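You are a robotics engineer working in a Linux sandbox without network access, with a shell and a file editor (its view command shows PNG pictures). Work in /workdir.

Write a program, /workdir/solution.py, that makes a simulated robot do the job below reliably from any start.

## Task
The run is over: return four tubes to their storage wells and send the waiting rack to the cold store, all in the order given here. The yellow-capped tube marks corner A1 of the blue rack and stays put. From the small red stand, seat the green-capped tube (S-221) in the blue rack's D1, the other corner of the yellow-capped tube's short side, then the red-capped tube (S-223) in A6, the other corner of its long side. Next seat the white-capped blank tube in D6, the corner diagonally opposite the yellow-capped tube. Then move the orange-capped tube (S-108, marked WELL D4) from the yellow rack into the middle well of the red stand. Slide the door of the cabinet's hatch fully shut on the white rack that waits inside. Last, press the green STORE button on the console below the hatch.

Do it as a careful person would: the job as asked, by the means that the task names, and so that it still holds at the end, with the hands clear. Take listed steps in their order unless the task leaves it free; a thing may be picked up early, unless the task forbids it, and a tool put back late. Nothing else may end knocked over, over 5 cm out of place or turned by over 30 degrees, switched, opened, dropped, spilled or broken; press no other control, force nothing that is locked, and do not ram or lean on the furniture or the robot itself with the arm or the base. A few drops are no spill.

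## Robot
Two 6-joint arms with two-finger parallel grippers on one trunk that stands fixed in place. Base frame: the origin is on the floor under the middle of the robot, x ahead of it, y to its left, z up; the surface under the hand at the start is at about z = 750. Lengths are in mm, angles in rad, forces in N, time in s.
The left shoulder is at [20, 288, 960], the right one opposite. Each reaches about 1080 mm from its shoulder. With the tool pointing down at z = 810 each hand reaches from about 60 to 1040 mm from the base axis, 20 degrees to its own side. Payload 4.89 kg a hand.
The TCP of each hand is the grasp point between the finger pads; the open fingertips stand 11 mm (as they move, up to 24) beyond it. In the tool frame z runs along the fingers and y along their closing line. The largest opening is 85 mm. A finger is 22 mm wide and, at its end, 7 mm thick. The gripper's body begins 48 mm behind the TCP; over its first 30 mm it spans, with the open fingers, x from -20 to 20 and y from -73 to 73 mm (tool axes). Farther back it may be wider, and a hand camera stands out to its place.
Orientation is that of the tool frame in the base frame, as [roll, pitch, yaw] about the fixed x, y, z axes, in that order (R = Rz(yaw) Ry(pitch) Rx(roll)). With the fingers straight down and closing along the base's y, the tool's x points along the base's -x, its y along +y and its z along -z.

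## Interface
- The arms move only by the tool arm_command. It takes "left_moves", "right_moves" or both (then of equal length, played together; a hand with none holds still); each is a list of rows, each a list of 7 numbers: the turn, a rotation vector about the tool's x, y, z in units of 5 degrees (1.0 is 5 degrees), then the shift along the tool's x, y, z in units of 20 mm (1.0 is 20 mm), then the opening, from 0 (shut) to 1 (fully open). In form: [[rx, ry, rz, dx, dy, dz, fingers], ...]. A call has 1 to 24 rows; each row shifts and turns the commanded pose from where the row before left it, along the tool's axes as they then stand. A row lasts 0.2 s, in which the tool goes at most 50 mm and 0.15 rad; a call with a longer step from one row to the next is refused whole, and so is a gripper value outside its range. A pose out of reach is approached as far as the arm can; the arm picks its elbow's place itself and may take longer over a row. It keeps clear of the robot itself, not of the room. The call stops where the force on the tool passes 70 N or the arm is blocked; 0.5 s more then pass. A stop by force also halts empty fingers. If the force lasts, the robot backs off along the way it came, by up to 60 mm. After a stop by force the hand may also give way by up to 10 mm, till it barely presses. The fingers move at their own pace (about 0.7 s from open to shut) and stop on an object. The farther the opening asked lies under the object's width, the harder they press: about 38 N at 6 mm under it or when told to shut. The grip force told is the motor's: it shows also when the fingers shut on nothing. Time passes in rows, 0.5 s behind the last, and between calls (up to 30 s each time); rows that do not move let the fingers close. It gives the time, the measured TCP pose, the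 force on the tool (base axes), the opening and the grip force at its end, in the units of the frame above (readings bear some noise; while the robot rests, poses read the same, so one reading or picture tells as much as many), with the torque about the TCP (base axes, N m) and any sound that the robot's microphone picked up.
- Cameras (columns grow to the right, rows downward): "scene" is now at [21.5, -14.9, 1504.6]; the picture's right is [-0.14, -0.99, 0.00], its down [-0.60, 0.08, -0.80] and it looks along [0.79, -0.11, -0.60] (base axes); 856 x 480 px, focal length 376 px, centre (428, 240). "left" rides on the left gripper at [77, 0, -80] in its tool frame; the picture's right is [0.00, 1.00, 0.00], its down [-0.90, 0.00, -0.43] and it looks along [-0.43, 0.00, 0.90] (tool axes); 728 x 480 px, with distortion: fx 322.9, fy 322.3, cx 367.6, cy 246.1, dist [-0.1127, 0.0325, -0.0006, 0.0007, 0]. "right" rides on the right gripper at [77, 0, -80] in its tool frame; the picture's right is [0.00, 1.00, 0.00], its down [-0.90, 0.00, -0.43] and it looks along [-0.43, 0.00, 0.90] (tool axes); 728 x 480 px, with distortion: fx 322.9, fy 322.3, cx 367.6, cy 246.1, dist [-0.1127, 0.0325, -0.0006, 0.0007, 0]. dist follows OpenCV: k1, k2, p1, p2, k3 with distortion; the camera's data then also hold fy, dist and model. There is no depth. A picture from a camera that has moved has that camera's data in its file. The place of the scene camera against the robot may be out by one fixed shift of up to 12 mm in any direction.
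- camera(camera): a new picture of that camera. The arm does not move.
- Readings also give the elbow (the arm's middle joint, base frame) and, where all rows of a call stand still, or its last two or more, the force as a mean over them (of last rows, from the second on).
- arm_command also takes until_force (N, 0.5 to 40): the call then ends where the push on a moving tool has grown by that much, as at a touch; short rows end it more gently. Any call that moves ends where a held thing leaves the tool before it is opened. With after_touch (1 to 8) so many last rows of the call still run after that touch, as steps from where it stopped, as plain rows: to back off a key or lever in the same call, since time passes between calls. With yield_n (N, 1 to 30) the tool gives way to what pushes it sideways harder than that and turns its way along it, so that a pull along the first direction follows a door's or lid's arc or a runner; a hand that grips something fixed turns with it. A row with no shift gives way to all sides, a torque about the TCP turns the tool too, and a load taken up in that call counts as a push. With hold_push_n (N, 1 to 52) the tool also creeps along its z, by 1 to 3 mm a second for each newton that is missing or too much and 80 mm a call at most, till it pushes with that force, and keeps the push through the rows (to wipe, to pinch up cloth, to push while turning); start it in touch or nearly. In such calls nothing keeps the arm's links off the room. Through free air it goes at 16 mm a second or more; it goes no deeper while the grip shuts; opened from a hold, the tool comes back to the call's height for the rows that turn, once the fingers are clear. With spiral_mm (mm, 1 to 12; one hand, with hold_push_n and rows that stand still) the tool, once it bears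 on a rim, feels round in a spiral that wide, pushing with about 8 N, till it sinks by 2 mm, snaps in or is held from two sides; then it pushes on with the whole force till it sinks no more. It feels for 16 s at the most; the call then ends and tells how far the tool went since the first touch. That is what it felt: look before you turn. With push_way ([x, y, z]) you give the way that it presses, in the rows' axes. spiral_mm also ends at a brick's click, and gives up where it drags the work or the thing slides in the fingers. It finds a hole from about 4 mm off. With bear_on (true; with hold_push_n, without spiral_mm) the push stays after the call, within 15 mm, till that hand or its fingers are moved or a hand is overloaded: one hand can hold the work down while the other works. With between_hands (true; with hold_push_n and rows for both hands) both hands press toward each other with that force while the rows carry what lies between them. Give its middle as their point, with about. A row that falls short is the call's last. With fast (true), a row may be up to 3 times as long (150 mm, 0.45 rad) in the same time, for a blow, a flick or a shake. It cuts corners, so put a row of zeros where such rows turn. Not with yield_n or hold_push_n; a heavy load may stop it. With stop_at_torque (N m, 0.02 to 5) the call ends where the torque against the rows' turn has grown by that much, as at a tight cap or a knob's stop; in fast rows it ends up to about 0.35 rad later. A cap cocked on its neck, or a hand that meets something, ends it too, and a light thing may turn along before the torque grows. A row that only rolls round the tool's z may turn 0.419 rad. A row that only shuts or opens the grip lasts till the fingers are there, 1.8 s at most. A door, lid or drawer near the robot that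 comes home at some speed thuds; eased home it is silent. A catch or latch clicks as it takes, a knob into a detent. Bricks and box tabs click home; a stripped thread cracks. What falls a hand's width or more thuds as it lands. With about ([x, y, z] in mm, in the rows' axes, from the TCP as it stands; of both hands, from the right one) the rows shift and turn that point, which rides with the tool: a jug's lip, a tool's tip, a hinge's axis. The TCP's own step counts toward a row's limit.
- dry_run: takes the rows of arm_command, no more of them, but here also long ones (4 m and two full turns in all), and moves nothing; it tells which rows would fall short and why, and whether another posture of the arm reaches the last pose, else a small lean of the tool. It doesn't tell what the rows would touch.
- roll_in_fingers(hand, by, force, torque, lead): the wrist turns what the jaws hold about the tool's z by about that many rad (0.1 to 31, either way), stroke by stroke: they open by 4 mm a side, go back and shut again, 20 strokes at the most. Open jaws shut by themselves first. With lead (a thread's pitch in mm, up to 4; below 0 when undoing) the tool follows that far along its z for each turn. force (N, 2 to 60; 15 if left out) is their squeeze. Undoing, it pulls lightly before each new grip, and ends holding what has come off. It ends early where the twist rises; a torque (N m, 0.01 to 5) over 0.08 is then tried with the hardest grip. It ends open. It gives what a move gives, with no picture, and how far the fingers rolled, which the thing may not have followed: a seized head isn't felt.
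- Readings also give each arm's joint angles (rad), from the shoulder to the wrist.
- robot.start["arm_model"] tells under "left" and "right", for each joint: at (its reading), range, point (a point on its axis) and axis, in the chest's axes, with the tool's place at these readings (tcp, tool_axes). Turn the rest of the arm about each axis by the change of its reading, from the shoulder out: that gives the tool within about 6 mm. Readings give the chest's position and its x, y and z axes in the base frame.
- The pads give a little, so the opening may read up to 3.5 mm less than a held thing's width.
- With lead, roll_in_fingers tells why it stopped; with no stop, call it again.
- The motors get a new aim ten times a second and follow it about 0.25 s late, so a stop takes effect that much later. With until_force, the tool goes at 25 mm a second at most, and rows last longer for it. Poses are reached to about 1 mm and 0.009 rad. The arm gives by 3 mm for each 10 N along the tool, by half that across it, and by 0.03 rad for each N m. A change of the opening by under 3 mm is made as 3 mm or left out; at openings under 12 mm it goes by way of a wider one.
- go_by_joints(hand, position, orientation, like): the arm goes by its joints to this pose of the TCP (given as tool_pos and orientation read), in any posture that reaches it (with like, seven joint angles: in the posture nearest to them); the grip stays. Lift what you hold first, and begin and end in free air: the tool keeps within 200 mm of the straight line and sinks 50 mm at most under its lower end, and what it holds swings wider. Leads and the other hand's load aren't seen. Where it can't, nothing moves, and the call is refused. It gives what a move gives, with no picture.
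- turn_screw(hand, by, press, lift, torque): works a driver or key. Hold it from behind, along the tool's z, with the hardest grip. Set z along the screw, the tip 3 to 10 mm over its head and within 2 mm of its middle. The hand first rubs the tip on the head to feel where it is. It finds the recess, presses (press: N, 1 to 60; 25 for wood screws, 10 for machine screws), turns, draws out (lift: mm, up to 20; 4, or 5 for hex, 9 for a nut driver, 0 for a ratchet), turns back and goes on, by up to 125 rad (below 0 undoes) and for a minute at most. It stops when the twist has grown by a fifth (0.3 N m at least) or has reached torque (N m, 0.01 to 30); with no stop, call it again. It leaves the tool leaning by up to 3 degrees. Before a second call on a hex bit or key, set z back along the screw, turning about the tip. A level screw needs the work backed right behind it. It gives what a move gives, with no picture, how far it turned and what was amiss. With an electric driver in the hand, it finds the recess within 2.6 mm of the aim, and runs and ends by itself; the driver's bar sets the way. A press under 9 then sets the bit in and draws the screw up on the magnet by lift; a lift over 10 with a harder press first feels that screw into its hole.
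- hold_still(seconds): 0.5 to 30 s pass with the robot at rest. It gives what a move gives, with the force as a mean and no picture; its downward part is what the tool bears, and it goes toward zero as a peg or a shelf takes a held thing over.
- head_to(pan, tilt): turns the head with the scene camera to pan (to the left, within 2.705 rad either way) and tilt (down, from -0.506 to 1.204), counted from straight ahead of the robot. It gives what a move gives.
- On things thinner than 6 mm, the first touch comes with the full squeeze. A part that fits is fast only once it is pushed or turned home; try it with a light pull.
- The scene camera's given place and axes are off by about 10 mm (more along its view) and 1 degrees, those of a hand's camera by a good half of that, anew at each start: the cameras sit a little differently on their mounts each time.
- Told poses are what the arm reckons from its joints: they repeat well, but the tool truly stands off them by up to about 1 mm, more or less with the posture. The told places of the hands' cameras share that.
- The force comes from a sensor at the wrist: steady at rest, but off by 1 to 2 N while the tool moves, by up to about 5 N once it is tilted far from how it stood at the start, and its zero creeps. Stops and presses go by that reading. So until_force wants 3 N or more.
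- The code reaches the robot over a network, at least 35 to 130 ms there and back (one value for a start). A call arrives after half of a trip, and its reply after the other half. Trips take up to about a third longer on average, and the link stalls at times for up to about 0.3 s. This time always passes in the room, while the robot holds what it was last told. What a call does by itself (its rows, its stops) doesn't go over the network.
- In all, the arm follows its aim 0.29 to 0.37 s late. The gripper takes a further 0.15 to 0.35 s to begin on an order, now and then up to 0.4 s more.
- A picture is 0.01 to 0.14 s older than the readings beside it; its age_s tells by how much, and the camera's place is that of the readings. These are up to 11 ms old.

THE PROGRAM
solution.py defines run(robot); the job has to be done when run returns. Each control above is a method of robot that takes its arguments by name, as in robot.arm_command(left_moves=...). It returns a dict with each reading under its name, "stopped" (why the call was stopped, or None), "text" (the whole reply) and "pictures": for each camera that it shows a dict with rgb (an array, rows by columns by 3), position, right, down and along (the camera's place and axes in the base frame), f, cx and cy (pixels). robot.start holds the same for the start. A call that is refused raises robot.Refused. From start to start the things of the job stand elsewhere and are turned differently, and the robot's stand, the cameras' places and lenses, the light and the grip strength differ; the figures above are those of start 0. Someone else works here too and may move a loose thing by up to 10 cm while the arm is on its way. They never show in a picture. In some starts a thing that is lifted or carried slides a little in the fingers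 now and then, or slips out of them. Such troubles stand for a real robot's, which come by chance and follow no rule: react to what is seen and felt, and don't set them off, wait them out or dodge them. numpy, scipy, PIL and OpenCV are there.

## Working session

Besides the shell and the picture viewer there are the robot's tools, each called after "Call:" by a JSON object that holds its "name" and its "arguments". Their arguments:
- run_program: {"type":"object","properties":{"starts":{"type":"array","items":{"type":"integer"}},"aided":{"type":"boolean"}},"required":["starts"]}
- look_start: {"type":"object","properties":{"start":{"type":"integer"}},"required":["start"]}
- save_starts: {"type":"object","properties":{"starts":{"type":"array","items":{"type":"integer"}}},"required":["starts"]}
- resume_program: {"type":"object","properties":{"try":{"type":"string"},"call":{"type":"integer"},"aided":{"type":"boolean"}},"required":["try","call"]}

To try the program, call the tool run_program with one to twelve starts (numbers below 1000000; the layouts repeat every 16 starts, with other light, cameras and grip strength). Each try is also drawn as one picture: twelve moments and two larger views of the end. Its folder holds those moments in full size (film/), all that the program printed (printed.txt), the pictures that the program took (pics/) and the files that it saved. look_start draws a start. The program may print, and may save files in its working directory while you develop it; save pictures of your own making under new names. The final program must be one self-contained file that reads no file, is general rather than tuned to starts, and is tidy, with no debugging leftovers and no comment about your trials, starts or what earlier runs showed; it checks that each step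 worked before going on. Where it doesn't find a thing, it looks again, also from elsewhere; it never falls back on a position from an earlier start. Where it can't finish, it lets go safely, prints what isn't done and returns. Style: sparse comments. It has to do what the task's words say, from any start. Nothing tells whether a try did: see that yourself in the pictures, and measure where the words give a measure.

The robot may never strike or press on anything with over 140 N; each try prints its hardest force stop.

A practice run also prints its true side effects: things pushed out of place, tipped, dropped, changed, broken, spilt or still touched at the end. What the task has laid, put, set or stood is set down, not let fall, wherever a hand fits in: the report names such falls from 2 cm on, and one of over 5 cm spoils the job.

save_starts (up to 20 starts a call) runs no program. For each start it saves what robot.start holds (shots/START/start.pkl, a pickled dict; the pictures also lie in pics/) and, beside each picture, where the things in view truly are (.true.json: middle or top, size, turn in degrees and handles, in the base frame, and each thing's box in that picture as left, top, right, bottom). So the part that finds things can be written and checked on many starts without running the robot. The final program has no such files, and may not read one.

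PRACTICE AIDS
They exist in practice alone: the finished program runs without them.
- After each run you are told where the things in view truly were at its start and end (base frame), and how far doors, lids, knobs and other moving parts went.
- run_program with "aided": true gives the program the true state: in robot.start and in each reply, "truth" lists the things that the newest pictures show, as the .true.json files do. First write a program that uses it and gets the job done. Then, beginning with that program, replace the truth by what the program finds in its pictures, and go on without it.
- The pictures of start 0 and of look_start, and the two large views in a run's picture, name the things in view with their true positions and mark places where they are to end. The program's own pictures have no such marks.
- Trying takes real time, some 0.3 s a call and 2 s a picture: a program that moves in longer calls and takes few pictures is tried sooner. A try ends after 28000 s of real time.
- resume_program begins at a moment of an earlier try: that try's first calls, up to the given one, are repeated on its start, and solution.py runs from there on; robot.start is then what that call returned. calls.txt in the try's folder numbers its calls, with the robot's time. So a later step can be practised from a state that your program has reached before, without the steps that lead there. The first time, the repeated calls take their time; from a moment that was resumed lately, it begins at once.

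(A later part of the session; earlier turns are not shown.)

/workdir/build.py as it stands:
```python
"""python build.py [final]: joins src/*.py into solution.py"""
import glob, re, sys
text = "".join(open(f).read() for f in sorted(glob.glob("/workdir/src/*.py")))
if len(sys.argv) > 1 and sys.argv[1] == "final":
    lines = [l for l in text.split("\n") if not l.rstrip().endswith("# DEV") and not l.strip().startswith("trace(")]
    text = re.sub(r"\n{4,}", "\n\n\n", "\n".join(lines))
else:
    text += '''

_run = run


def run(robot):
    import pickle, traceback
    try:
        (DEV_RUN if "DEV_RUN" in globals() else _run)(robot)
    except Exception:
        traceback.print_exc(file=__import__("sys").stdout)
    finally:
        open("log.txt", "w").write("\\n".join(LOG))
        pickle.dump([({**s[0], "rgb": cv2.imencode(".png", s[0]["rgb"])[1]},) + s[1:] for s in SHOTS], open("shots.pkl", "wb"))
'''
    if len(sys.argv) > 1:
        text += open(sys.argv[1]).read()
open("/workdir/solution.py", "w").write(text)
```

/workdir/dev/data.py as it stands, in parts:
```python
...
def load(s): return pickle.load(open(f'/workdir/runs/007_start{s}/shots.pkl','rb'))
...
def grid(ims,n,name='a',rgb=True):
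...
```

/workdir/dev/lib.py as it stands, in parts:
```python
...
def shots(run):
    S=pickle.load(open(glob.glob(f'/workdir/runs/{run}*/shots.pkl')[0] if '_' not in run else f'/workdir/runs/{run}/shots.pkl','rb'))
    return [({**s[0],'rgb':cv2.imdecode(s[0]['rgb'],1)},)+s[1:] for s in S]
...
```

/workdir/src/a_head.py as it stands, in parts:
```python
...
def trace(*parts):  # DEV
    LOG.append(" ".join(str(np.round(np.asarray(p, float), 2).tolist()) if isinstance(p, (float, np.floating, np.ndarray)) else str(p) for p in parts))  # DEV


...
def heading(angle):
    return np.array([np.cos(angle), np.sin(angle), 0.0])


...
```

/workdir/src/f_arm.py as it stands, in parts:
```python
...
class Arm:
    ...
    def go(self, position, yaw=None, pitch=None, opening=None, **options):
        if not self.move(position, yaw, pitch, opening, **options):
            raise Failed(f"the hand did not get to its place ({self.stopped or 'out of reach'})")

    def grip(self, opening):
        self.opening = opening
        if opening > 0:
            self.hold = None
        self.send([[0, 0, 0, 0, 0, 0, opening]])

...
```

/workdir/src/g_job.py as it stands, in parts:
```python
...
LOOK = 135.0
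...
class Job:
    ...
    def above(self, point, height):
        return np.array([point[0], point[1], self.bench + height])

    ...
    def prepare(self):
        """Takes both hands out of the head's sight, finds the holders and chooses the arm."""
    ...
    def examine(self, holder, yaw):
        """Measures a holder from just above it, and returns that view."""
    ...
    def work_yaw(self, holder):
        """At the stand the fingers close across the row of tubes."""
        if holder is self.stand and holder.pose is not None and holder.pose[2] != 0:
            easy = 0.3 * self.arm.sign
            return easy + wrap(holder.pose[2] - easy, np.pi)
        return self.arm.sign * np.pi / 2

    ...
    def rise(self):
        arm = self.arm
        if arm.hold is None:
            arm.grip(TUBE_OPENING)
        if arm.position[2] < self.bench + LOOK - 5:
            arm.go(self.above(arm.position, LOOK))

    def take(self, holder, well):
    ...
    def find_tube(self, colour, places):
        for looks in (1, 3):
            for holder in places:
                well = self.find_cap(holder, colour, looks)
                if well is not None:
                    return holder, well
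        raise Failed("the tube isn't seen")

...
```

View /workdir/runs/011_start5555/film.png

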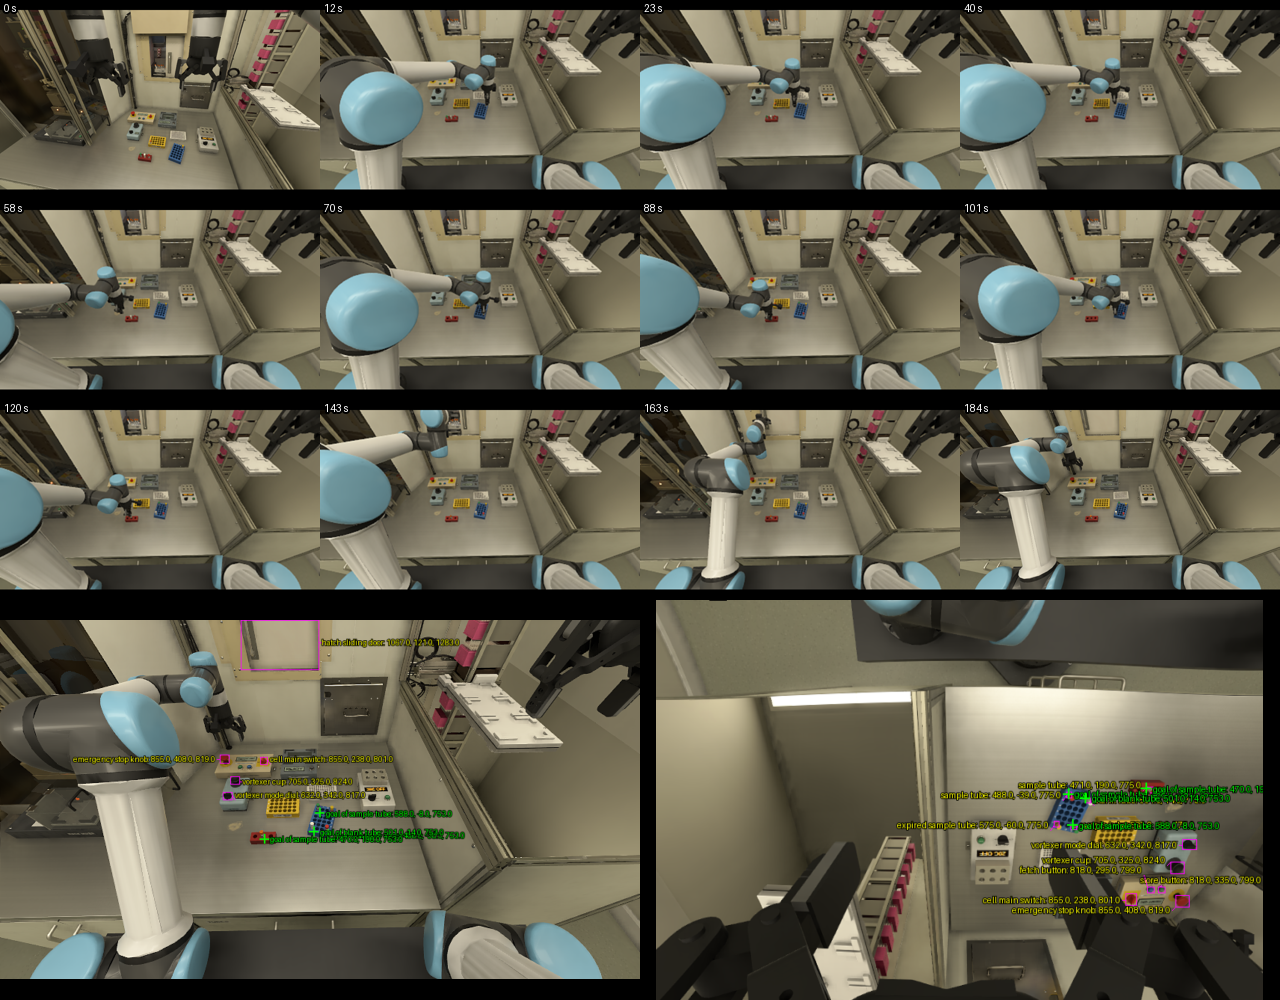

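```bash
cd /workdir && cat runs/011_start5555/calls.txt | cut -c1-150 | head -120; sed -n 1,140p runs/011_start5555/log.txt | cut -c1-170
```

```text
1 2.2 s arm_command
2 3.5 s arm_command
3 4.7 s head_to
4 4.8 s camera
5 6.3 s head_to
6 6.3 s camera
7 10.6 s arm_command
8 10.6 s camera
9 12.4 s arm_command
10 12.4 s camera
11 16.1 s arm_command
12 16.2 s camera
13 17.8 s arm_command
14 17.8 s camera
15 21.8 s arm_command
16 21.8 s camera
17 23.3 s arm_command
18 23.4 s camera
19 29.0 s arm_command
20 30.8 s arm_command
21 30.9 s camera
22 32.1 s arm_command
23 32.1 s camera
24 33.1 s arm_command
25 35.1 s arm_command
26 36.6 s arm_command
27 37.8 s arm_command
28 40.5 s arm_command
29 40.5 s camera
30 42.3 s arm_command
31 44.7 s arm_command
32 44.7 s camera
33 45.9 s arm_command
34 47.7 s arm_command
35 49.8 s arm_command
36 51.2 s arm_command
37 52.1 s arm_command
38 53.3 s arm_command
39 54.4 s arm_command
40 54.4 s camera
41 56.0 s arm_command
42 57.9 s arm_command
43 57.9 s camera
44 59.4 s arm_command
45 59.4 s camera
46 60.3 s arm_command
47 62.4 s arm_command
48 63.8 s arm_command
49 65.1 s arm_command
50 66.7 s arm_command
51 66.7 s camera
52 68.6 s arm_command
53 70.1 s arm_command
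54 70.1 s camera
55 71.3 s arm_command
56 73.1 s arm_command
57 75.3 s arm_command
58 76.8 s arm_command
59 77.6 s arm_command
60 78.8 s arm_command
61 80.1 s arm_command
62 80.1 s camera
63 81.8 s arm_command
64 83.6 s arm_command
65 83.7 s camera
66 84.9 s arm_command
67 84.9 s camera
68 85.9 s arm_command
69 87.9 s arm_command
70 89.2 s arm_command
71 90.4 s arm_command
72 92.0 s arm_command
73 92.1 s camera
74 93.9 s arm_command
75 95.4 s arm_command
76 95.4 s camera
77 96.6 s arm_command
78 98.6 s arm_command
79 100.9 s arm_command
80 102.1 s arm_command
81 103.0 s arm_command
82 104.2 s arm_command
83 105.1 s arm_command
84 105.1 s camera
85 106.7 s arm_command
86 108.3 s arm_command
87 108.4 s camera
88 110.2 s arm_command
89 110.3 s camera
90 111.2 s arm_command
91 113.2 s arm_command
92 114.5 s arm_command
93 115.7 s arm_command
94 117.2 s arm_command
95 117.2 s camera
96 118.4 s arm_command
97 119.9 s arm_command
98 120.0 s camera
99 121.1 s arm_command
100 123.1 s arm_command
101 125.4 s arm_command
102 126.7 s arm_command
103 127.5 s arm_command
104 128.8 s arm_command
105 129.6 s arm_command
106 129.6 s camera
107 133.4 s arm_command
108 136.7 s arm_command
109 136.7 s camera
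110 138.2 s arm_command
111 138.2 s camera
112 143.3 s arm_command
113 143.3 s camera
114 145.6 s arm_command
115 145.7 s camera
116 148.7 s arm_command
117 152.9 s arm_command
118 154.4 s arm_command
119 160.0 s arm_command
120 163.5 s arm_command
===== find the racks
      0.0 [383.7, -58.1, 1349.6] w 85.3 0.1 [0.0, 0.0, 0.0]  
      0.0 [319.3, 220.4, 1350.1] w 85.3 0.1 [0.0, 0.0, 0.0]  
      2.2 [279.0, -329.8, 1350.2] w 85.3 0.1 [0.0, 0.3, 0.3]  
      3.5 [280.1, 330.0, 1350.2] w 85.3 0.0 [-0.3, 0.3, -0.6]  
hatch [1079.56, 136.04, 1281.0] 0.26 0.34 0.61
spots [526.44, -7.81, 0.0] [595.16, 138.25, 0.0] [456.14, 192.98, 0.0]
      10.6 [526.8, -47.1, 883.9] w 85.3 0.1 [-0.1, 0.2, 0.3]  
   pic 0
  fit blue rack [536.78, -20.09, -0.24, 11.96] 500 528 231.58 0.85
      12.4 [537.3, -59.4, 899.3] w 85.3 0.0 [0.2, 0.5, 0.0]  
   pic 1
      16.1 [576.8, -19.7, 899.4] w 85.3 0.1 [-0.1, -0.1, 0.0]  
   pic 2
      17.8 [517.0, -19.7, 899.6] w 85.3 0.0 [-0.1, 0.6, 0.8]  
   pic 3
      21.8 [536.6, 70.0, 899.6] w 85.3 0.1 [0.7, 0.1, -0.2]  
   pic 4
      23.3 [536.6, 19.7, 884.9] w 85.3 0.0 [-0.1, 0.4, 0.1]  
   pic 5
  fit blue rack [537.19, -20.35, -0.24, 11.66] 564 590 269.44 0.9
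  fit blue rack [536.32, -22.26, -0.25, 12.33] 574 590 260.63 0.96
  fit blue rack [531.8, -22.3, -0.25, 11.84] 563 590 251.85 0.92
  fit blue rack [538.42, -18.67, -0.24, 11.62] 509 528 237.46 0.9
  fit blue rack [538.58, -23.08, -0.24, 12.18] 579 590 269.46 0.99
calibration [0.51, -2.42, 11.68] [0.43, 0.09, -0.13] 750.23 0.34 [537.82, -21.57, -0.24]
===== green tube to D1
      29.0 [536.6, 19.8, 884.8] w 29.3 0.0 [-0.2, 0.2, 0.2]  
      30.8 [455.8, 232.9, 885.2] w 29.3 0.0 [-0.4, 0.3, -0.3]  
   pic 6
  fit red stand [469.55, 191.97, -1.56, -0.08] 93 128 34.46 0.89
cap red stand green 0 [0.0, 1.0]
      32.1 [469.1, 219.9, 838.3] w 29.3 0.0 [0.3, 0.3, 0.1]  
   pic 7
  fit red stand [469.67, 191.43, -1.56, -0.08] 114 154 14.73 0.91
      33.1 [469.4, 219.5, 832.1] w 29.3 0.1 [0.1, 0.9, -0.2]  
      35.1 [469.4, 219.8, 804.4] w 29.3 0.1 [-0.2, 0.4, 0.1]  
      36.6 [469.4, 219.8, 804.4] w 13.6 32.0 [0.0, 0.2, 0.7]  
      37.8 [469.6, 220.0, 885.1] w 13.6 32.1 [-0.3, 0.2, -0.7]  
      40.5 [537.7, 18.9, 885.3] w 13.6 31.8 [-0.1, 0.5, -0.2]  
   pic 8
  fit blue rack [537.52, -21.43, -0.24, 0.15] 581 590 269.47 1.0
cap blue rack yellow 20 [0.0, 1.0]
      42.3 [587.3, -5.6, 862.1] w 13.6 32.0 [-0.2, 0.3, 0.2]  
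      44.7 [587.2, -6.4, 841.0] w 13.6 31.4 [0.4, 0.8, 0.3]  
   pic 9
hold [0.15, 1.12, 1.61, 0.0, -0.01] 1.0
  fit blue rack [537.24, -21.59, -0.24, -0.12] 436 454 215.0 1.0
miss [1.01, 0.66]
      45.9 [587.4, -6.5, 832.5] w 13.6 31.9 [-0.2, 0.6, 0.1]  
      47.7 [588.2, -6.8, 820.9] w 13.6 32.4 [0.1, 0.5, -0.3]  
      49.8 [587.8, -6.1, 804.5] w 13.6 31.6 [-0.1, 0.4, 1.1] stopped in row 7 (left hand): the force on the tool changed by as much as was asked; the commanded pose now l
seated 3.66
      51.2 [587.8, -6.1, 804.5] w 29.5 0.3 [-0.1, 0.3, 0.0]  
      52.1 [587.8, -6.1, 804.5] w 29.5 0.1 [-0.4, 0.2, -0.4]  
      53.3 [587.9, -6.0, 885.4] w 29.5 0.1 [0.1, 0.6, -0.9]  
      54.4 [537.4, 18.7, 884.8] w 29.5 0.1 [0.7, 0.4, 0.1]  
   pic 10
  fit blue rack [537.65, -21.34, -0.24, 0.31] 570 590 267.73 0.97
cap blue rack green 23 [0.0, 1.0]
===== red tube to A6
      56.0 [537.0, 18.8, 884.8] w 29.5 0.0 [0.1, 0.1, -0.2]  
      57.9 [469.4, 231.5, 885.4] w 29.5 0.2 [0.2, -0.2, -0.3]  
   pic 11
  fit red stand [469.71, 191.79, -1.56, -0.13] 145 172 44.44 1.0
cap red stand red 2 [0.03, 1.0]
      59.4 [470.1, 164.2, 837.3] w 29.5 0.1 [0.3, 0.4, 0.0]  
   pic 12
  fit red stand [469.29, 191.61, -1.56, -0.14] 90 120 43.4 1.0
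      60.3 [470.0, 164.4, 832.5] w 29.5 0.1 [0.0, 0.0, -0.1]  
      62.4 [469.4, 164.3, 804.9] w 29.5 0.1 [0.2, -0.3, 0.0]  
      63.8 [469.3, 164.3, 805.0] w 13.6 31.4 [0.1, -0.2, 0.5]  
      65.1 [469.3, 164.5, 885.1] w 13.6 31.5 [0.0, 0.5, -0.6]  
      66.7 [537.3, 18.6, 885.6] w 13.6 31.6 [-0.4, 0.5, -0.5]  
   pic 13
  fit blue rack [537.8, -21.75, -0.24, 0.21] 569 590 267.73 0.97
cap blue rack yellow 20 [0.0, 1.0]
      68.6 [487.7, -36.9, 862.2] w 13.6 31.5 [0.2, 0.0, -0.1]  
      70.1 [487.5, -37.3, 840.9] w 13.6 31.4 [-0.4, 0.4, 0.6]  
   pic 14
hold [0.37, 1.16, 2.6, 0.01, -0.01] 1.0
  fit blue rack [536.78, -21.05, -0.24, 0.24] 410 446 182.05 0.88
miss [0.01, 1.46]
      71.3 [487.5, -35.9, 833.5] w 13.6 31.8 [-0.2, 0.1, -0.1]  
      73.1 [487.3, -35.4, 822.1] w 13.6 31.9 [0.1, -0.1, -0.2]  
      75.3 [487.9, -36.2, 804.9] w 13.6 32.2 [-0.1, 0.5, 1.7] stopped in row 7 (left hand): the force on the tool changed by as much as was asked; the commanded pose now 
seated 3.07
      76.8 [487.9, -36.2, 804.8] w 29.5 0.1 [-0.4, 0.3, 0.0]  
      77.6 [487.8, -36.2, 804.9] w 29.5 0.0 [0.0, 0.4, 0.0]  
      78.8 [488.0, -35.5, 885.1] w 29.5 0.1 [-0.5, 0.5, -0.8]  
      80.1 [536.8, 19.1, 885.2] w 29.5 0.1 [-0.2, 0.2, -0.1]  
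   pic 15
  fit blue rack [538.16, -21.21, -0.24, 0.15] 563 590 262.92 0.96
cap blue rack red 0 [0.0, 1.0]
===== white tube to D6
      81.8 [536.7, 19.0, 885.1] w 29.5 0.1 [-0.1, -0.1, -0.1]  
      83.6 [469.0, 232.0, 885.5] w 29.5 0.0 [-0.1, -0.1, -0.2]  
   pic 16
  fit red stand [469.51, 191.62, -1.56, -0.11] 161 172 52.44 1.0
cap red stand white 1 [0.2, 1.0]
      84.9 [469.6, 192.5, 838.7] w 29.5 0.0 [0.1, 0.4, 0.0]  
   pic 17
  fit red stand [469.43, 191.46, -1.56, -0.23] 136 153 48.92 1.0
      85.9 [470.0, 191.8, 831.8] w 29.5 0.0 [0.3, -0.2, 0.2]  
      87.9 [469.8, 192.1, 804.8] w 29.5 0.1 [-0.2, 0.6, 0.0]  
      89.2 [469.8, 192.1, 804.8] w 13.6 31.3 [0.3, 0.3, 0.2]  
      90.4 [469.5, 192.0, 886.0] w 13.6 31.3 [0.1, -0.2, -0.6]  
      92.0 [538.2, 18.4, 885.6] w 13.6 32.0 [0.3, 0.8, -0.4]  
   pic 18
  fit blue rack [537.69, -21.59, -0.24, 0.07] 563 590 262.92 0.96
cap blue rack yellow 20 [0.0, 1.0]
      93.9 [500.2, 16.0, 861.4] w 13.6 31.7 [0.6, 0.4, -0.2]  
      95.4 [500.4, 15.7, 840.0] w 13.6 31.4 [0.4, -0.1, -0.2]  
   pic 19
hold [0.29, 0.7, 2.02, 0.01, -0.0] 1.0
  fit blue rack [537.48, -21.12, -0.24, 0.37] 460 502 218.36 0.87
miss [0.5, 1.25]
      96.6 [501.6, 16.8, 833.3] w 13.6 32.0 [0.2, 0.5, -0.3]  
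      98.6 [501.3, 16.7, 821.1] w 13.6 31.8 [-0.1, 0.5, 0.2]  
      100.9 [501.8, 16.2, 804.6] w 13.6 31.8 [0.2, 0.4, 1.1] stopped in row 7 (left hand): the force on the tool changed by as much as was asked; the commanded pose now l
seated 3.36
      102.1 [501.7, 17.4, 804.6] w 29.5 0.2 [-0.3, 0.3, 0.0]  
      103.0 [501.7, 17.4, 804.7] w 29.5 0.0 [-0.1, 0.3, -0.1]  
      104.2 [500.7, 18.4, 885.0] w 29.5 0.0 [0.2, 0.1, -0.2]  
      105.1 [537.2, 19.4, 885.5] w 29.5 0.0 [-0.3, 0.0, -0.6]  
   pic 20
  fit blue rack [538.14, -21.59, -0.24, 0.06] 550 590 259.57 0.93
cap blue rack white 3 [0.5, 1.0]
===== orange tube to the stand
      106.7 [537.1, 19.5, 885.4] w 29.5 0.0 [-0.7, -0.3, -0.5]  
      108.3 [595.4, 178.4, 885.4] w 29.5 0.0 [-0.1, -0.2, -0.2]  
   pic 21
  fit yellow rack [609.73, 131.87, -1.56, 0.41] 557 590 255.3 0.98
cap yellow rack orange 0 [0.0, 1.0]
      110.2 [582.2, 176.7, 838.6] w 29.5 0.1 [0.0, 0.1, 0.3]  
   pic 22
  fit yellow rack [609.46, 132.1, -1.56, 0.36] 484 543 192.57 0.94
      111.2 [582.9, 176.7, 832.4] w 29.5 0.1 [0.0, 0.0, 0.4]  
      113.2 [582.6, 176.5, 805.1] w 29.5 0.0 [0.0, 0.4, -0.1]  
      114.5 [582.6, 176.5, 805.1] w 13.6 31.6 [-0.2, 0.0, 0.4]  
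```

```bash
cd /workdir && cat dev/data.py | head -50; cat > /tmp/a.py <<'E'
import sys; sys.path.insert(0,'/workdir/dev')
from lib import *
S=shots('011_start5555')
grid([S[i][0]['rgb'] for i in (6,9,19,23)],2)
E
python /tmp/a.py
```

```text
import pickle,cv2,numpy as np
ST=[1,2,3,4,5,7,9,13]
def load(s): return pickle.load(open(f'/workdir/runs/007_start{s}/shots.pkl','rb'))
def things(r):
    t=r.get('truth',[])
    return t['things'] if isinstance(t,dict) else t
def grid(ims,n,name='a',rgb=True):
    ims=[(np.dstack([i]*3) if i.ndim==2 else i) for i in ims]
    ims=[np.clip(i,0,255).astype(np.uint8) for i in ims]
    H=max(i.shape[0] for i in ims);W=max(i.shape[1] for i in ims)
    ims=[np.pad(i,((0,H-i.shape[0]),(0,W-i.shape[1]),(0,0))) for i in ims]
    ims+= [ims[0]*0]*(-len(ims)%n)
    g=np.vstack([np.hstack(ims[i:i+n]) for i in range(0,len(ims),n)])
    cv2.imwrite(f'/workdir/v/{name}.png',g[:,:,::-1] if rgb else g)
```

View /workdir/v/a.png

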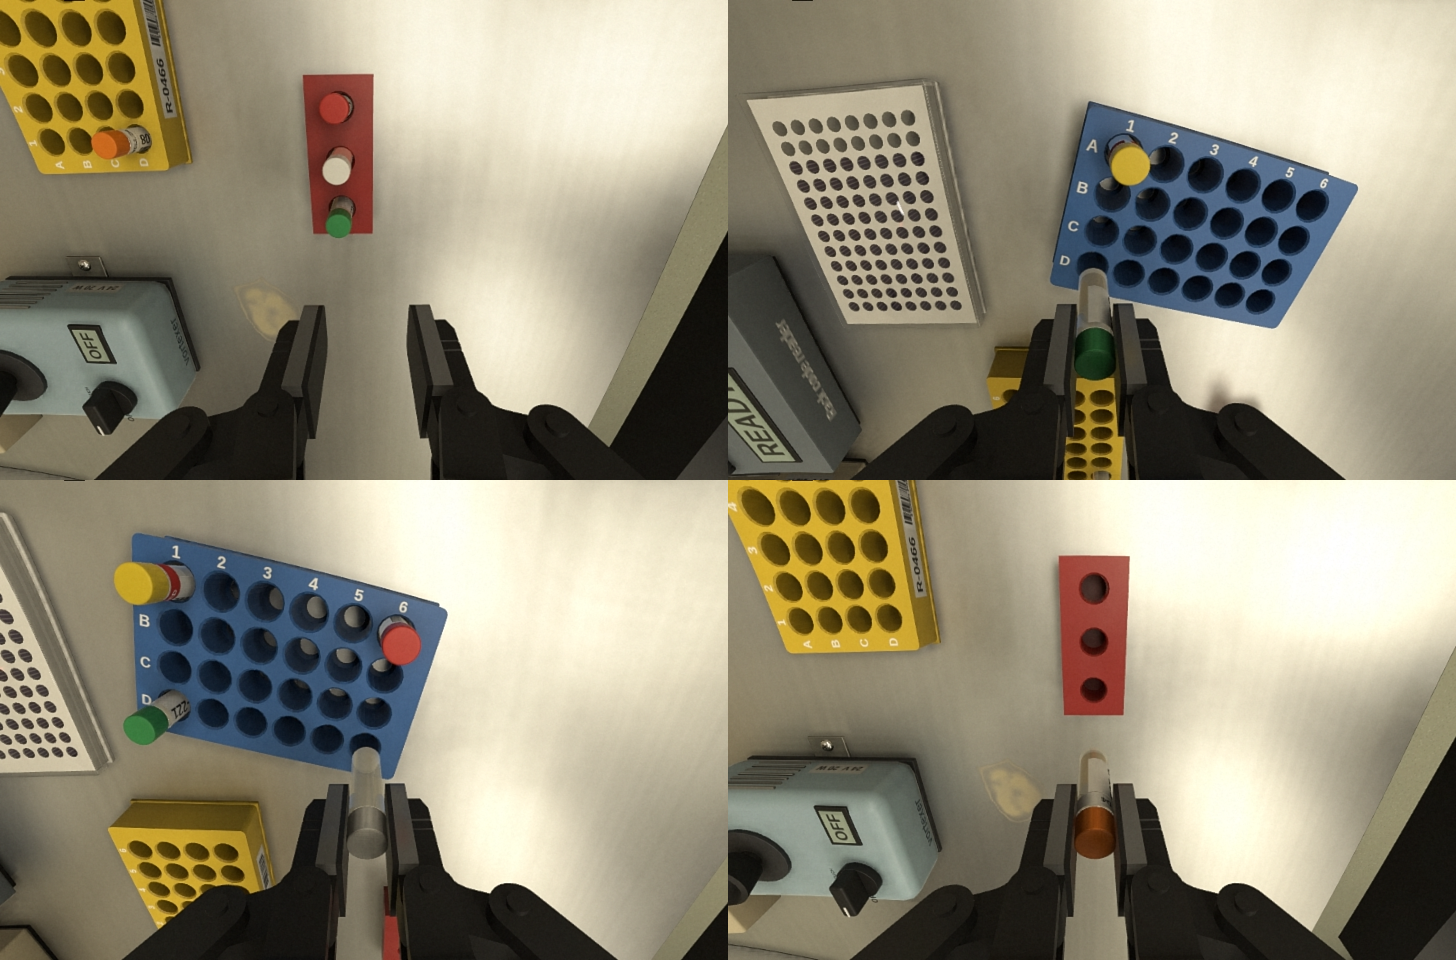

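```bash
cd /workdir && cat > dev/d1.py <<'E'


def DEV_RUN(robot):
    import pickle
    rng = np.random.default_rng(int(abs(robot.start["left_tool_pos"][0]) * 10))
    job = Job(robot)
    job.prepare()
    arm = job.arm
    data = []

    def shot(name):
        r = robot.camera(camera=arm.side)
        p = r["pictures"][arm.side]
        data.append((name, {**p, "rgb": cv2.imencode(".png", p["rgb"])[1]}, arm.position, arm.axes, arm.mount, r.get("truth")))

    job.examine(job.stand, job.work_yaw(job.stand))
    job.examine(job.yellow, job.work_yaw(job.yellow))
    for colour, source, target in (("green", job.stand, job.blue), ("red", job.stand, job.blue), ("white", job.stand, job.blue), ("orange", job.yellow, job.stand)):
        job.rise()
        holder, well = job.find_tube(colour, [source])
        job.take(holder, well)
        end = job.above(target.centre, LOOK) + 40 * heading(job.work_yaw(target))
        start = arm.position.copy()
        share = rng.uniform(0.1, 0.9)
        arm.go(start + share * (end - start))
        arm.hold = None
        arm.go(arm.aim + 0.1 * (end - start), opening=0.3, step=4)
        lost = arm.position.copy()
        trace("dropped", colour, lost)
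        arm.grip(1.0)
        for yaw in (0.0, arm.sign * np.pi / 2):
            arm.go(job.above(lost, 230), yaw)
            shot(colour + " high")
    for t in data[-1][-1]["things"] if isinstance(data[-1][-1], dict) else data[-1][-1]:
        if "tube" in t["name"] and "well" not in t["name"] and "centre" in t and t["centre"][2] < 800:
            trace("tube", t)
            for yaw in (0.0, arm.sign * np.pi / 2):
                arm.go(job.above(np.array(t["centre"]), LOOK) + 20 * heading(yaw), yaw)
                shot(t["name"])
    pickle.dump((data, [h.pose for h in job.holders], job.bench), open("drop.pkl", "wb"))
E
python build.py dev/d1.py; python - <<'E'
import json
t=json.load(open(sorted(__import__('glob').glob('/workdir/shots/1/**/*scene*.true.json',recursive=True))[0]))
for x in (t['things'] if isinstance(t,dict) else t): print({k:v for k,v in x.items() if k!='box'})
E
```

```text
{'name': 'sample tube', 'centre': [470.0, 218.0, 775.0], 'size': [12.0, 12.0, 44.0], 'yaw': -90.0, 'tilt': 0, 'foot_top_z': [753.0, 797.0]}
{'name': 'blue rack well d-one', 'top': [534.0, 9.0, 753.0], 'size': [15.0, 15.0], 'yaw': -99.0}
{'name': 'sample tube', 'centre': [470.0, 162.0, 775.0], 'size': [12.0, 12.0, 44.0], 'yaw': -90.0, 'tilt': 0, 'foot_top_z': [753.0, 797.0]}
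{'name': 'blue rack well a-six', 'top': [572.0, -89.0, 753.0], 'size': [15.0, 15.0], 'yaw': -99.0}
{'name': 'blank tube', 'centre': [470.0, 190.0, 775.0], 'size': [12.0, 12.0, 44.0], 'yaw': -90.0, 'tilt': 0, 'foot_top_z': [753.0, 797.0]}
{'name': 'blue rack well d-six', 'top': [519.0, -80.0, 753.0], 'size': [15.0, 15.0], 'yaw': -99.0}
{'name': 'sample tube', 'centre': [583.0, 175.0, 775.0], 'size': [12.0, 12.0, 44.0], 'yaw': -90.0, 'tilt': 0, 'foot_top_z': [753.0, 797.0]}
{'name': 'small tube stand centre well', 'top': [470.0, 190.0, 753.0], 'size': [15.0, 15.0], 'yaw': -90.0}
{'name': 'hatch sliding door', 'centre': [1067.0, -21.0, 1283.0], 'handles': [[1021.0, 89.0, 1240.0]], 'moves': 'slides', 'axis': [0.0, -1.0, 0.0], 'now': 142.0, 'shut_open': [0.0, 232.0]}
{'name': 'store button', 'centre': [818.0, 335.0, 799.0], 'handles': [[818.0, 335.0, 802.0]], 'moves': 'slides', 'axis': [0.0, 0.0, -1.0], 'now': -0.0, 'shut_open': [0.0, 3.0]}
{'name': 'clear guard door', 'centre': [650.0, 611.0, 1416.0], 'handles': [[704.0, 568.0, 832.0]], 'moves': 'turns', 'axis': [0.0, 0.0, -1.0], 'pivot': [542.0, 631.0, 1000.0], 'now': 0.0, 'shut_open': [0.0, 60.0]}
```

Call:
{"name": "run_program", "arguments": {"starts": [1,2,3,4,7,9], "aided": true}}

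```text
start 1: the program ran to its end; ended at 207 s after 126 calls; force stops 0; side effects: none; picture: runs/012_start1/film.png
truly, at the start (base frame, mm): sample tube middle [470.0, 218.0, 775.0], turned -90.0 degrees; blue rack well d-one top [534.0, 9.0, 753.0], turned -99.0 degrees; sample tube middle [470.0, 162.0, 775.0], turned -90.0 degrees; blue rack well a-six top [572.0, -89.0, 753.0], turned -99.0 degrees; blank tube middle [470.0, 190.0, 775.0], turned -90.0 degrees; blue rack well d-six top [519.0, -80.0, 753.0], turned -99.0 degrees; sample tube middle [583.0, 175.0, 775.0], turned -90.0 degrees; small tube stand centre well top [470.0, 190.0, 753.0], turned -90.0 degrees; hatch sliding door middle [1067.0, -21.0, 1283.0], slid to 142.0 (shut 0.0, open 232.0); store button middle [818.0, 335.0, 799.0], slid to -0.0 (shut 0.0, open 3.0); clear guard door middle [650.0, 611.0, 1416.0], turned to 0.0 degrees (shut 0.0, open 60.0)
truly, at the end (base frame, mm): sample tube middle [539.0, 40.0, 772.0], turned -93.0 degrees; blue rack well d-one top [534.0, 9.0, 753.0], turned -99.0 degrees; sample tube middle [494.0, 89.0, 757.0], turned -65.0 degrees; blue rack well a-six top [572.0, -89.0, 753.0], turned -99.0 degrees; blank tube middle [523.0, 117.0, 757.0], turned 97.0 degrees; blue rack well d-six top [519.0, -80.0, 753.0], turned -99.0 degrees; sample tube middle [531.0, 180.0, 757.0], turned -36.0 degrees; small tube stand centre well top [470.0, 190.0, 753.0], turned -90.0 degrees; hatch sliding door middle [1067.0, -21.0, 1283.0], slid to 142.0 (shut 0.0, open 232.0); expired sample tube middle [587.0, 0.0, 775.0], turned -87.0 degrees; tube cap middle [539.0, 40.0, 794.0], turned -93.0 degrees; tube cap middle [587.0,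 0.0, 797.0], turned -87.0 degrees; tube cap middle [545.0, 120.0, 757.0], turned 97.0 degrees; tube cap middle [474.0, 80.0, 757.0], turned -65.0 degrees; tube rack middle [610.0, 130.0, 763.0], turned -90.0 degrees; tube rack middle [553.0, -40.0, 763.0], turned -99.0 degrees
truly, parts that move: hatch sliding door slides from 0 (shut) to 232 (open) mm: 142 at the start, 142 to 142 on the way, 142 at the end; store button slides from 0 (shut) to 3 (open) mm: -0 at the start, -0 to -0 on the way, -0 at the end; clear guard door turns from 0 (shut) to 60 (open) degrees: 0 at the start, 0 to 0 on the way, 0 at the end; warmer temperature dial turns from 0 (shut) to 180 (open) degrees: 0 at the start, 0 to 0 on the way, 0 at the end; warmer start button slides from 0 (shut) to 3 (open) mm: -0 at the start, -0 to -0 on the way, -0 at the end; vortexer mode dial turns from 0 (shut) to 90 (open) degrees: 0 at the start, 0 to 0 on the way, 0 at the end

start 2: the program ran to its end; ended at 206 s after 126 calls; force stops 0; side effects: none; picture: runs/012_start2/film.png
truly, at the start (base frame, mm): sample tube middle [470.0, 218.0, 775.0], turned -90.0 degrees; blue rack well d-one top [475.0, -16.0, 753.0], turned -31.0 degrees; sample tube middle [470.0, 162.0, 775.0], turned -90.0 degrees; blue rack well a-six top [579.0, -16.0, 753.0], turned -31.0 degrees; blank tube middle [470.0, 190.0, 775.0], turned -90.0 degrees; blue rack well d-six top [552.0, -62.0, 753.0], turned -31.0 degrees; sample tube middle [583.0, 175.0, 775.0], turned -90.0 degrees; small tube stand centre well top [470.0, 190.0, 753.0], turned -90.0 degrees; hatch sliding door middle [1067.0, -21.0, 1283.0], slid to 142.0 (shut 0.0, open 232.0); store button middle [818.0,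 335.0, 799.0], slid to -0.0 (shut 0.0, open 3.0); expired sample tube middle [502.0, 30.0, 775.0], turned -19.0 degrees; clear guard door middle [650.0, 611.0, 1416.0], turned to 0.0 degrees (shut 0.0, open 60.0)
truly, at the end (base frame, mm): sample tube middle [525.0, 113.0, 757.0], turned -103.0 degrees; blue rack well d-one top [475.0, -16.0, 753.0], turned -31.0 degrees; sample tube middle [468.0, 130.0, 757.0], turned -76.0 degrees; blue rack well a-six top [579.0, -16.0, 753.0], turned -31.0 degrees; blank tube middle [509.0, 75.0, 772.0], turned -90.0 degrees; blue rack well d-six top [552.0, -62.0, 753.0], turned -31.0 degrees; sample tube middle [505.0, 213.0, 772.0], turned -90.0 degrees; small tube stand centre well top [470.0, 190.0, 753.0], turned -90.0 degrees; hatch sliding door middle [1067.0, -21.0, 1283.0], slid to 142.0 (shut 0.0, open 232.0); store button middle [818.0, 335.0, 799.0], slid to -0.0 (shut 0.0, open 3.0); expired sample tube middle [502.0, 30.0, 775.0], turned -19.0 degrees; tube cap middle [505.0, 213.0, 794.0], turned -90.0 degrees; tube cap middle [509.0, 75.0, 794.0], turned -90.0 degrees; tube cap middle [447.0, 124.0, 757.0], turned -76.0 degrees; small tube stand middle [470.0, 190.0, 762.0], turned -90.0 degrees; tube cap middle [502.0, 30.0, 797.0], turned -19.0 degrees
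truly, parts that move: hatch sliding door slides from 0 (shut) to 232 (open) mm: 142 at the start, 142 to 142 on the way, 142 at the end; store button slides from 0 (shut) to 3 (open) mm: -0 at the start, -0 to -0 on the way, -0 at the end; clear guard door turns from 0 (shut) to 60 (open) degrees: 0 at the start, 0 to 0 on the way, 0 at the end; warmer temperature dial turns from 0 (shut) to 180 (open) degrees: 0 at the start, 0 to 0 on the way, 0 at the end; vortexer mode dial turns from 0 (shut) to 90 (open) degrees: 0 at the start, 0 to 0 on the way, 0 at the end

start 3: the program ran to its end; ended at 192 s after 122 calls; force stops 0; side effects: none; picture: runs/012_start3/film.png
truly, at the start (base frame, mm): sample tube middle [470.0, 218.0, 775.0], turned -90.0 degrees; blue rack well d-one top [588.0, -8.0, 753.0], turned 166.0 degrees; blue rack well a-six top [488.0, -38.0, 753.0], turned 166.0 degrees; blue rack well d-six top [501.0, 14.0, 753.0], turned 166.0 degrees; small tube stand centre well top [470.0, 190.0, 753.0], turned -90.0 degrees; hatch sliding door middle [1067.0, -21.0, 1283.0], slid to 142.0 (shut 0.0, open 232.0); store button middle [818.0, 335.0, 799.0], slid to -0.0 (shut 0.0, open 3.0); expired sample tube middle [575.0, -60.0, 775.0], turned 178.0 degrees; clear guard door middle [651.0, 611.0, 1416.0], turned to 0.0 degrees (shut 0.0, open 60.0)
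truly, at the end (base frame, mm): sample tube middle [523.0, 53.0, 757.0], turned -74.0 degrees; blue rack well d-one top [588.0, -8.0, 753.0], turned 166.0 degrees; sample tube middle [510.0, 77.0, 772.0], turned -90.0 degrees; blue rack well a-six top [488.0, -38.0, 753.0], turned 166.0 degrees; blank tube middle [388.0, 157.0, 757.0], turned -84.0 degrees; blue rack well d-six top [501.0, 14.0, 753.0], turned 166.0 degrees; sample tube middle [526.0, 197.0, 757.0], turned -135.0 degrees; small tube stand centre well top [470.0, 190.0, 753.0], turned -90.0 degrees; hatch sliding door middle [1067.0, -21.0, 1283.0], slid to 142.0 (shut 0.0, open 232.0); expired sample tube middle [575.0, -60.0, 775.0], turned 178.0 degrees; tube rack middle [610.0, 130.0, 763.0], turned -90.0 degrees; tube cap middle [542.0, 181.0, 757.0], turned -135.0 degrees; tube cap middle [510.0, 77.0, 794.0], turned -90.0 degrees; small tube stand middle [470.0, 190.0, 762.0], turned -90.0 degrees; tube cap middle [501.0, 47.0, 757.0], turned -74.0 degrees; vortexer mode dial middle [632.0, 342.0, 817.0], turned to 0.0 degrees (shut 0.0, open 90.0)
truly, parts that move: hatch sliding door slides from 0 (shut) to 232 (open) mm: 142 at the start, 142 to 142 on the way, 142 at the end; store button slides from 0 (shut) to 3 (open) mm: -0 at the start, -0 to -0 on the way, -0 at the end; clear guard door turns from 0 (shut) to 60 (open) degrees: 0 at the start, 0 to 0 on the way, 0 at the end; warmer temperature dial turns from 0 (shut) to 180 (open) degrees: 0 at the start, 0 to 0 on the way, 0 at the end; warmer start button slides from 0 (shut) to 3 (open) mm: -0 at the start, -0 to -0 on the way, -0 at the end; vortexer mode dial turns from 0 (shut) to 90 (open) degrees: 0 at the start, 0 to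 0 on the way, 0 at the end; vortexer cup slides from 0 (shut) to 3 (open) mm: -0 at the start, -0 to -0 on the way, -0 at the end

start 4: the program ran to its end; ended at 196 s after 122 calls; force stops 0; side effects: none; picture: runs/012_start4/film.png
truly, at the start (base frame, mm): sample tube middle [470.0, 218.0, 775.0], turned -90.0 degrees; blue rack well d-one top [484.0, -33.0, 753.0], turned -17.0 degrees; sample tube middle [470.0, 162.0, 775.0], turned -90.0 degrees; blue rack well a-six top [586.0, -7.0, 753.0], turned -17.0 degrees; blank tube middle [470.0, 190.0, 775.0], turned -90.0 degrees; blue rack well d-six top [570.0, -59.0, 753.0], turned -17.0 degrees; sample tube middle [583.0, 175.0, 775.0], turned -90.0 degrees; small tube stand centre well top [470.0, 190.0, 753.0], turned -90.0 degrees; hatch sliding door middle [1067.0, -21.0, 1283.0], slid to 142.0 (shut 0.0, open 232.0); store button middle [818.0, 335.0, 799.0], slid to -0.0 (shut 0.0, open 3.0)
truly, at the end (base frame, mm): sample tube middle [513.0, 165.0, 757.0], turned -90.0 degrees; blue rack well d-one top [484.0, -33.0, 753.0], turned -17.0 degrees; sample tube middle [470.0, 136.0, 757.0], turned -98.0 degrees; blue rack well a-six top [586.0, -7.0, 753.0], turned -17.0 degrees; blank tube middle [534.0, 61.0, 757.0], turned -60.0 degrees; blue rack well d-six top [570.0, -59.0, 753.0], turned -17.0 degrees; sample tube middle [524.0, 183.0, 757.0], turned -89.0 degrees; small tube stand centre well top [470.0, 190.0, 753.0], turned -90.0 degrees; hatch sliding door middle [1067.0, -21.0, 1283.0], slid to 142.0 (shut 0.0, open 232.0); expired sample tube middle [500.0, 19.0, 775.0], turned -5.0 degrees; tube cap middle [500.0, 19.0, 797.0], turned -5.0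 degrees; tube cap middle [553.0, 72.0, 757.0], turned -60.0 degrees; tube rack middle [610.0, 130.0, 763.0], turned -90.0 degrees; tube cap middle [535.0, 165.0, 757.0], turned -90.0 degrees; tube cap middle [502.0, 182.0, 757.0], turned -89.0 degrees; tube rack middle [535.0, -20.0, 763.0], turned -17.0 degrees
truly, parts that move: hatch sliding door slides from 0 (shut) to 232 (open) mm: 142 at the start, 142 to 142 on the way, 142 at the end; store button slides from 0 (shut) to 3 (open) mm: -0 at the start, -0 to -0 on the way, -0 at the end; warmer temperature dial turns from 0 (shut) to 180 (open) degrees: 0 at the start, 0 to 0 on the way, 0 at the end; warmer start button slides from 0 (shut) to 3 (open) mm: -0 at the start, -0 to -0 on the way, -0 at the end; vortexer mode dial turns from 0 (shut) to 90 (open) degrees: 0 at the start, 0 to 0 on the way, 0 at the end; vortexer cup slides from 0 (shut) to 3 (open) mm: -0 at the start, -0 to -0 on the way, -0 at the end

start 7: the program ran to its end; ended at 210 s after 126 calls; force stops 0; side effects: none; picture: runs/012_start7/film.png
truly, at the start (base frame, mm): blue rack well d-one top [603.0, -264.0, 753.0], turned -176.0 degrees; sample tube middle [470.0, -138.0, 775.0], turned -90.0 degrees; blue rack well a-six top [517.0, -324.0, 753.0], turned -176.0 degrees; blue rack well d-six top [513.0, -271.0, 753.0], turned -176.0 degrees; small tube stand centre well top [470.0, -110.0, 753.0], turned -90.0 degrees; hatch sliding door middle [1067.0, -321.0, 1283.0], slid to 142.0 (shut 0.0, open 232.0); store button middle [818.0, 35.0, 799.0], slid to -0.0 (shut 0.0, open 3.0); expired sample tube middle [607.0, -318.0, 775.0], turned -164.0 degrees; clear guard door middle [650.0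, 311.0, 1416.0], turned to 0.0 degrees (shut 0.0, open 60.0)
truly, at the end (base frame, mm): sample tube middle [514.0, -212.0, 772.0], turned -93.0 degrees; blue rack well d-one top [603.0, -264.0, 753.0], turned -176.0 degrees; sample tube middle [515.0, -239.0, 772.0], turned -93.0 degrees; blue rack well a-six top [517.0, -324.0, 753.0], turned -176.0 degrees; blank tube middle [570.0, -277.0, 782.0], turned -55.0 degrees; blue rack well d-six top [513.0, -271.0, 753.0], turned -176.0 degrees; sample tube middle [533.0, -136.0, 772.0], turned -90.0 degrees; small tube stand centre well top [470.0, -110.0, 753.0], turned -90.0 degrees; hatch sliding door middle [1067.0, -321.0, 1283.0], slid to 142.0 (shut 0.0, open 232.0); store button middle [818.0, 35.0, 799.0], slid to -0.0 (shut 0.0, open 3.0); expired sample tube middle [607.0, -318.0, 775.0], turned -164.0 degrees; tube rack middle [610.0, -170.0, 763.0], turned -90.0 degrees; tube cap middle [588.0, -264.0, 782.0], turned -55.0 degrees; tube cap middle [533.0, -136.0, 794.0], turned -90.0 degrees; tube cap middle [514.0, -212.0, 794.0], turned -93.0 degrees; tube cap middle [515.0, -239.0, 794.0], turned -93.0 degrees
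truly, parts that move: hatch sliding door slides from 0 (shut) to 232 (open) mm: 142 at the start, 142 to 142 on the way, 142 at the end; store button slides from 0 (shut) to 3 (open) mm: -0 at the start, -0 to -0 on the way, -0 at the end; clear guard door turns from 0 (shut) to 60 (open) degrees: 0 at the start, 0 to 0 on the way, 0 at the end; warmer temperature dial turns from 0 (shut) to 180 (open) degrees: 0 at the start, 0 to 0 on the way, 0 at the end; warmer start button slides from 0 (shut) to 3 (open) mm: -0 at the start, -0 to -0 on the way, -0 at the end

start 9: the program ran to its end; ended at 185 s after 118 calls; force stops 0; side effects: none; picture: runs/012_start9/film.png
truly, at the start (base frame, mm): sample tube middle [470.0, 218.0, 775.0], turned -90.0 degrees; blue rack well d-one top [558.0, -79.0, 753.0], turned 53.0 degrees; blue rack well a-six top [570.0, 25.0, 753.0], turned 53.0 degrees; blank tube middle [470.0, 190.0, 775.0], turned -90.0 degrees; blue rack well d-six top [613.0, -8.0, 753.0], turned 53.0 degrees; small tube stand centre well top [470.0, 190.0, 753.0], turned -90.0 degrees; hatch sliding door middle [1067.0, -21.0, 1283.0], slid to 142.0 (shut 0.0, open 232.0); store button middle [818.0, 335.0, 799.0], slid to -0.0 (shut 0.0, open 3.0); expired sample tube middle [515.0, -46.0, 775.0], turned 65.0 degrees; clear guard door middle [651.0, 611.0, 1416.0], turned to 0.0 degrees (shut 0.0, open 60.0)
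truly, at the end (base frame, mm): sample tube middle [512.0, 243.0, 757.0], turned 170.0 degrees; blue rack well d-one top [558.0, -79.0, 753.0], turned 53.0 degrees; sample tube middle [540.0, 55.0, 772.0], turned -90.0 degrees; blue rack well a-six top [570.0, 25.0, 753.0], turned 53.0 degrees; blank tube middle [558.0, 30.0, 782.0], turned -137.0 degrees; blue rack well d-six top [613.0, -8.0, 753.0], turned 53.0 degrees; sample tube middle [548.0, 165.0, 757.0], turned 16.0 degrees; small tube stand centre well top [470.0, 190.0, 753.0], turned -90.0 degrees; hatch sliding door middle [1067.0, -21.0, 1283.0], slid to 142.0 (shut 0.0, open 232.0); expired sample tube middle [515.0, -46.0, 775.0], turned 65.0 degrees; tube rack middle [610.0, 130.0, 763.0], turned -90.0 degrees; tube cap middle [540.0, 55.0, 794.0], turned -90.0 degrees; tube cap middle [544.0, 187.0, 757.0], turned 16.0 degrees; tube cap middle [573.0, 13.0, 783.0], turned -137.0 degrees; tube cap middle [507.0, 222.0, 757.0], turned 170.0 degrees; small tube stand middle [470.0, 190.0, 762.0], turned -90.0 degrees
truly, parts that move: hatch sliding door slides from 0 (shut) to 232 (open) mm: 142 at the start, 142 to 142 on the way, 142 at the end; store button slides from 0 (shut) to 3 (open) mm: -0 at the start, -0 to -0 on the way, -0 at the end; clear guard door turns from 0 (shut) to 60 (open) degrees: 0 at the start, 0 to 0 on the way, 0 at the end; warmer temperature dial turns from 0 (shut) to 180 (open) degrees: 0 at the start, 0 to 0 on the way, 0 at the end; warmer start button slides from 0 (shut) to 3 (open) mm: -0 at the start, -0 to -0 on the way, -0 at the end; scan button slides from 0 (shut) to 3 (open) mm: -0 at the start, -0 to -0 on the way, -0 at the end; vortexer mode dial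 turns from 0 (shut) to 90 (open) degrees: 0 at the start, 0 to 0 on the way, 0 at the end; vortexer cup slides from 0 (shut) to 3 (open) mm: -0 at the start, -0 to -0 on the way, -0 at the end
```

```bash
cd /workdir; cat >> dev/lib.py <<'E'
def drops(s,run='012'):
    D,poses,bench=pickle.load(open(f'/workdir/runs/{run}_start{s}/drop.pkl','rb'))
    return [(d[0],{**d[1],'rgb':cv2.imdecode(d[1]['rgb'],1)})+d[2:] for d in D],poses,bench
E
cat > /tmp/a.py <<'E'
import sys; sys.path.insert(0,'/workdir/dev')
from lib import *
ims=[]
for s in (1,2,3,4,7,9):
    D,poses,bench=drops(s); print(s,[d[0] for d in D][8:])
    ims.append(D[7 if s%2 else 6][1]['rgb'])
grid(ims,2)
E
python /tmp/a.py
```

```text
1 ['sample tube', 'sample tube', 'sample tube', 'sample tube', 'blank tube', 'blank tube', 'sample tube', 'sample tube', 'tube cap', 'tube cap', 'small tube stand', 'small tube stand', 'tube cap', 'tube cap', 'tube rack', 'tube rack', 'tube cap', 'tube cap']
2 ['sample tube', 'sample tube', 'sample tube', 'sample tube', 'blank tube', 'blank tube', 'sample tube', 'sample tube', 'expired sample tube', 'expired sample tube', 'tube cap', 'tube cap', 'small tube stand', 'small tube stand', 'tube cap', 'tube cap', 'tube cap', 'tube cap']
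3 ['sample tube', 'sample tube', 'sample tube', 'sample tube', 'blank tube', 'blank tube', 'sample tube', 'sample tube', 'small tube stand', 'small tube stand', 'tube cap', 'tube cap', 'tube cap', 'tube cap', 'tube cap', 'tube cap', 'tube rack', 'tube rack']
4 ['sample tube', 'sample tube', 'sample tube', 'sample tube', 'blank tube', 'blank tube', 'sample tube', 'sample tube', 'tube cap', 'tube cap', 'tube cap', 'tube cap', 'tube rack', 'tube rack', 'small tube stand', 'small tube stand', 'tube cap', 'tube cap']
7 ['sample tube', 'sample tube', 'sample tube', 'sample tube', 'blank tube', 'blank tube', 'sample tube', 'sample tube', 'expired sample tube', 'expired sample tube', 'tube cap', 'tube cap', 'tube cap', 'tube cap', 'tube cap', 'tube cap', 'small tube stand', 'small tube stand', 'tube rack', 'tube rack']
9 ['sample tube', 'sample tube', 'blank tube', 'blank tube', 'sample tube', 'sample tube', 'small tube stand', 'small tube stand', 'tube cap', 'tube cap', 'tube cap', 'tube cap', 'tube cap', 'tube cap', 'tube rack', 'tube rack']
```

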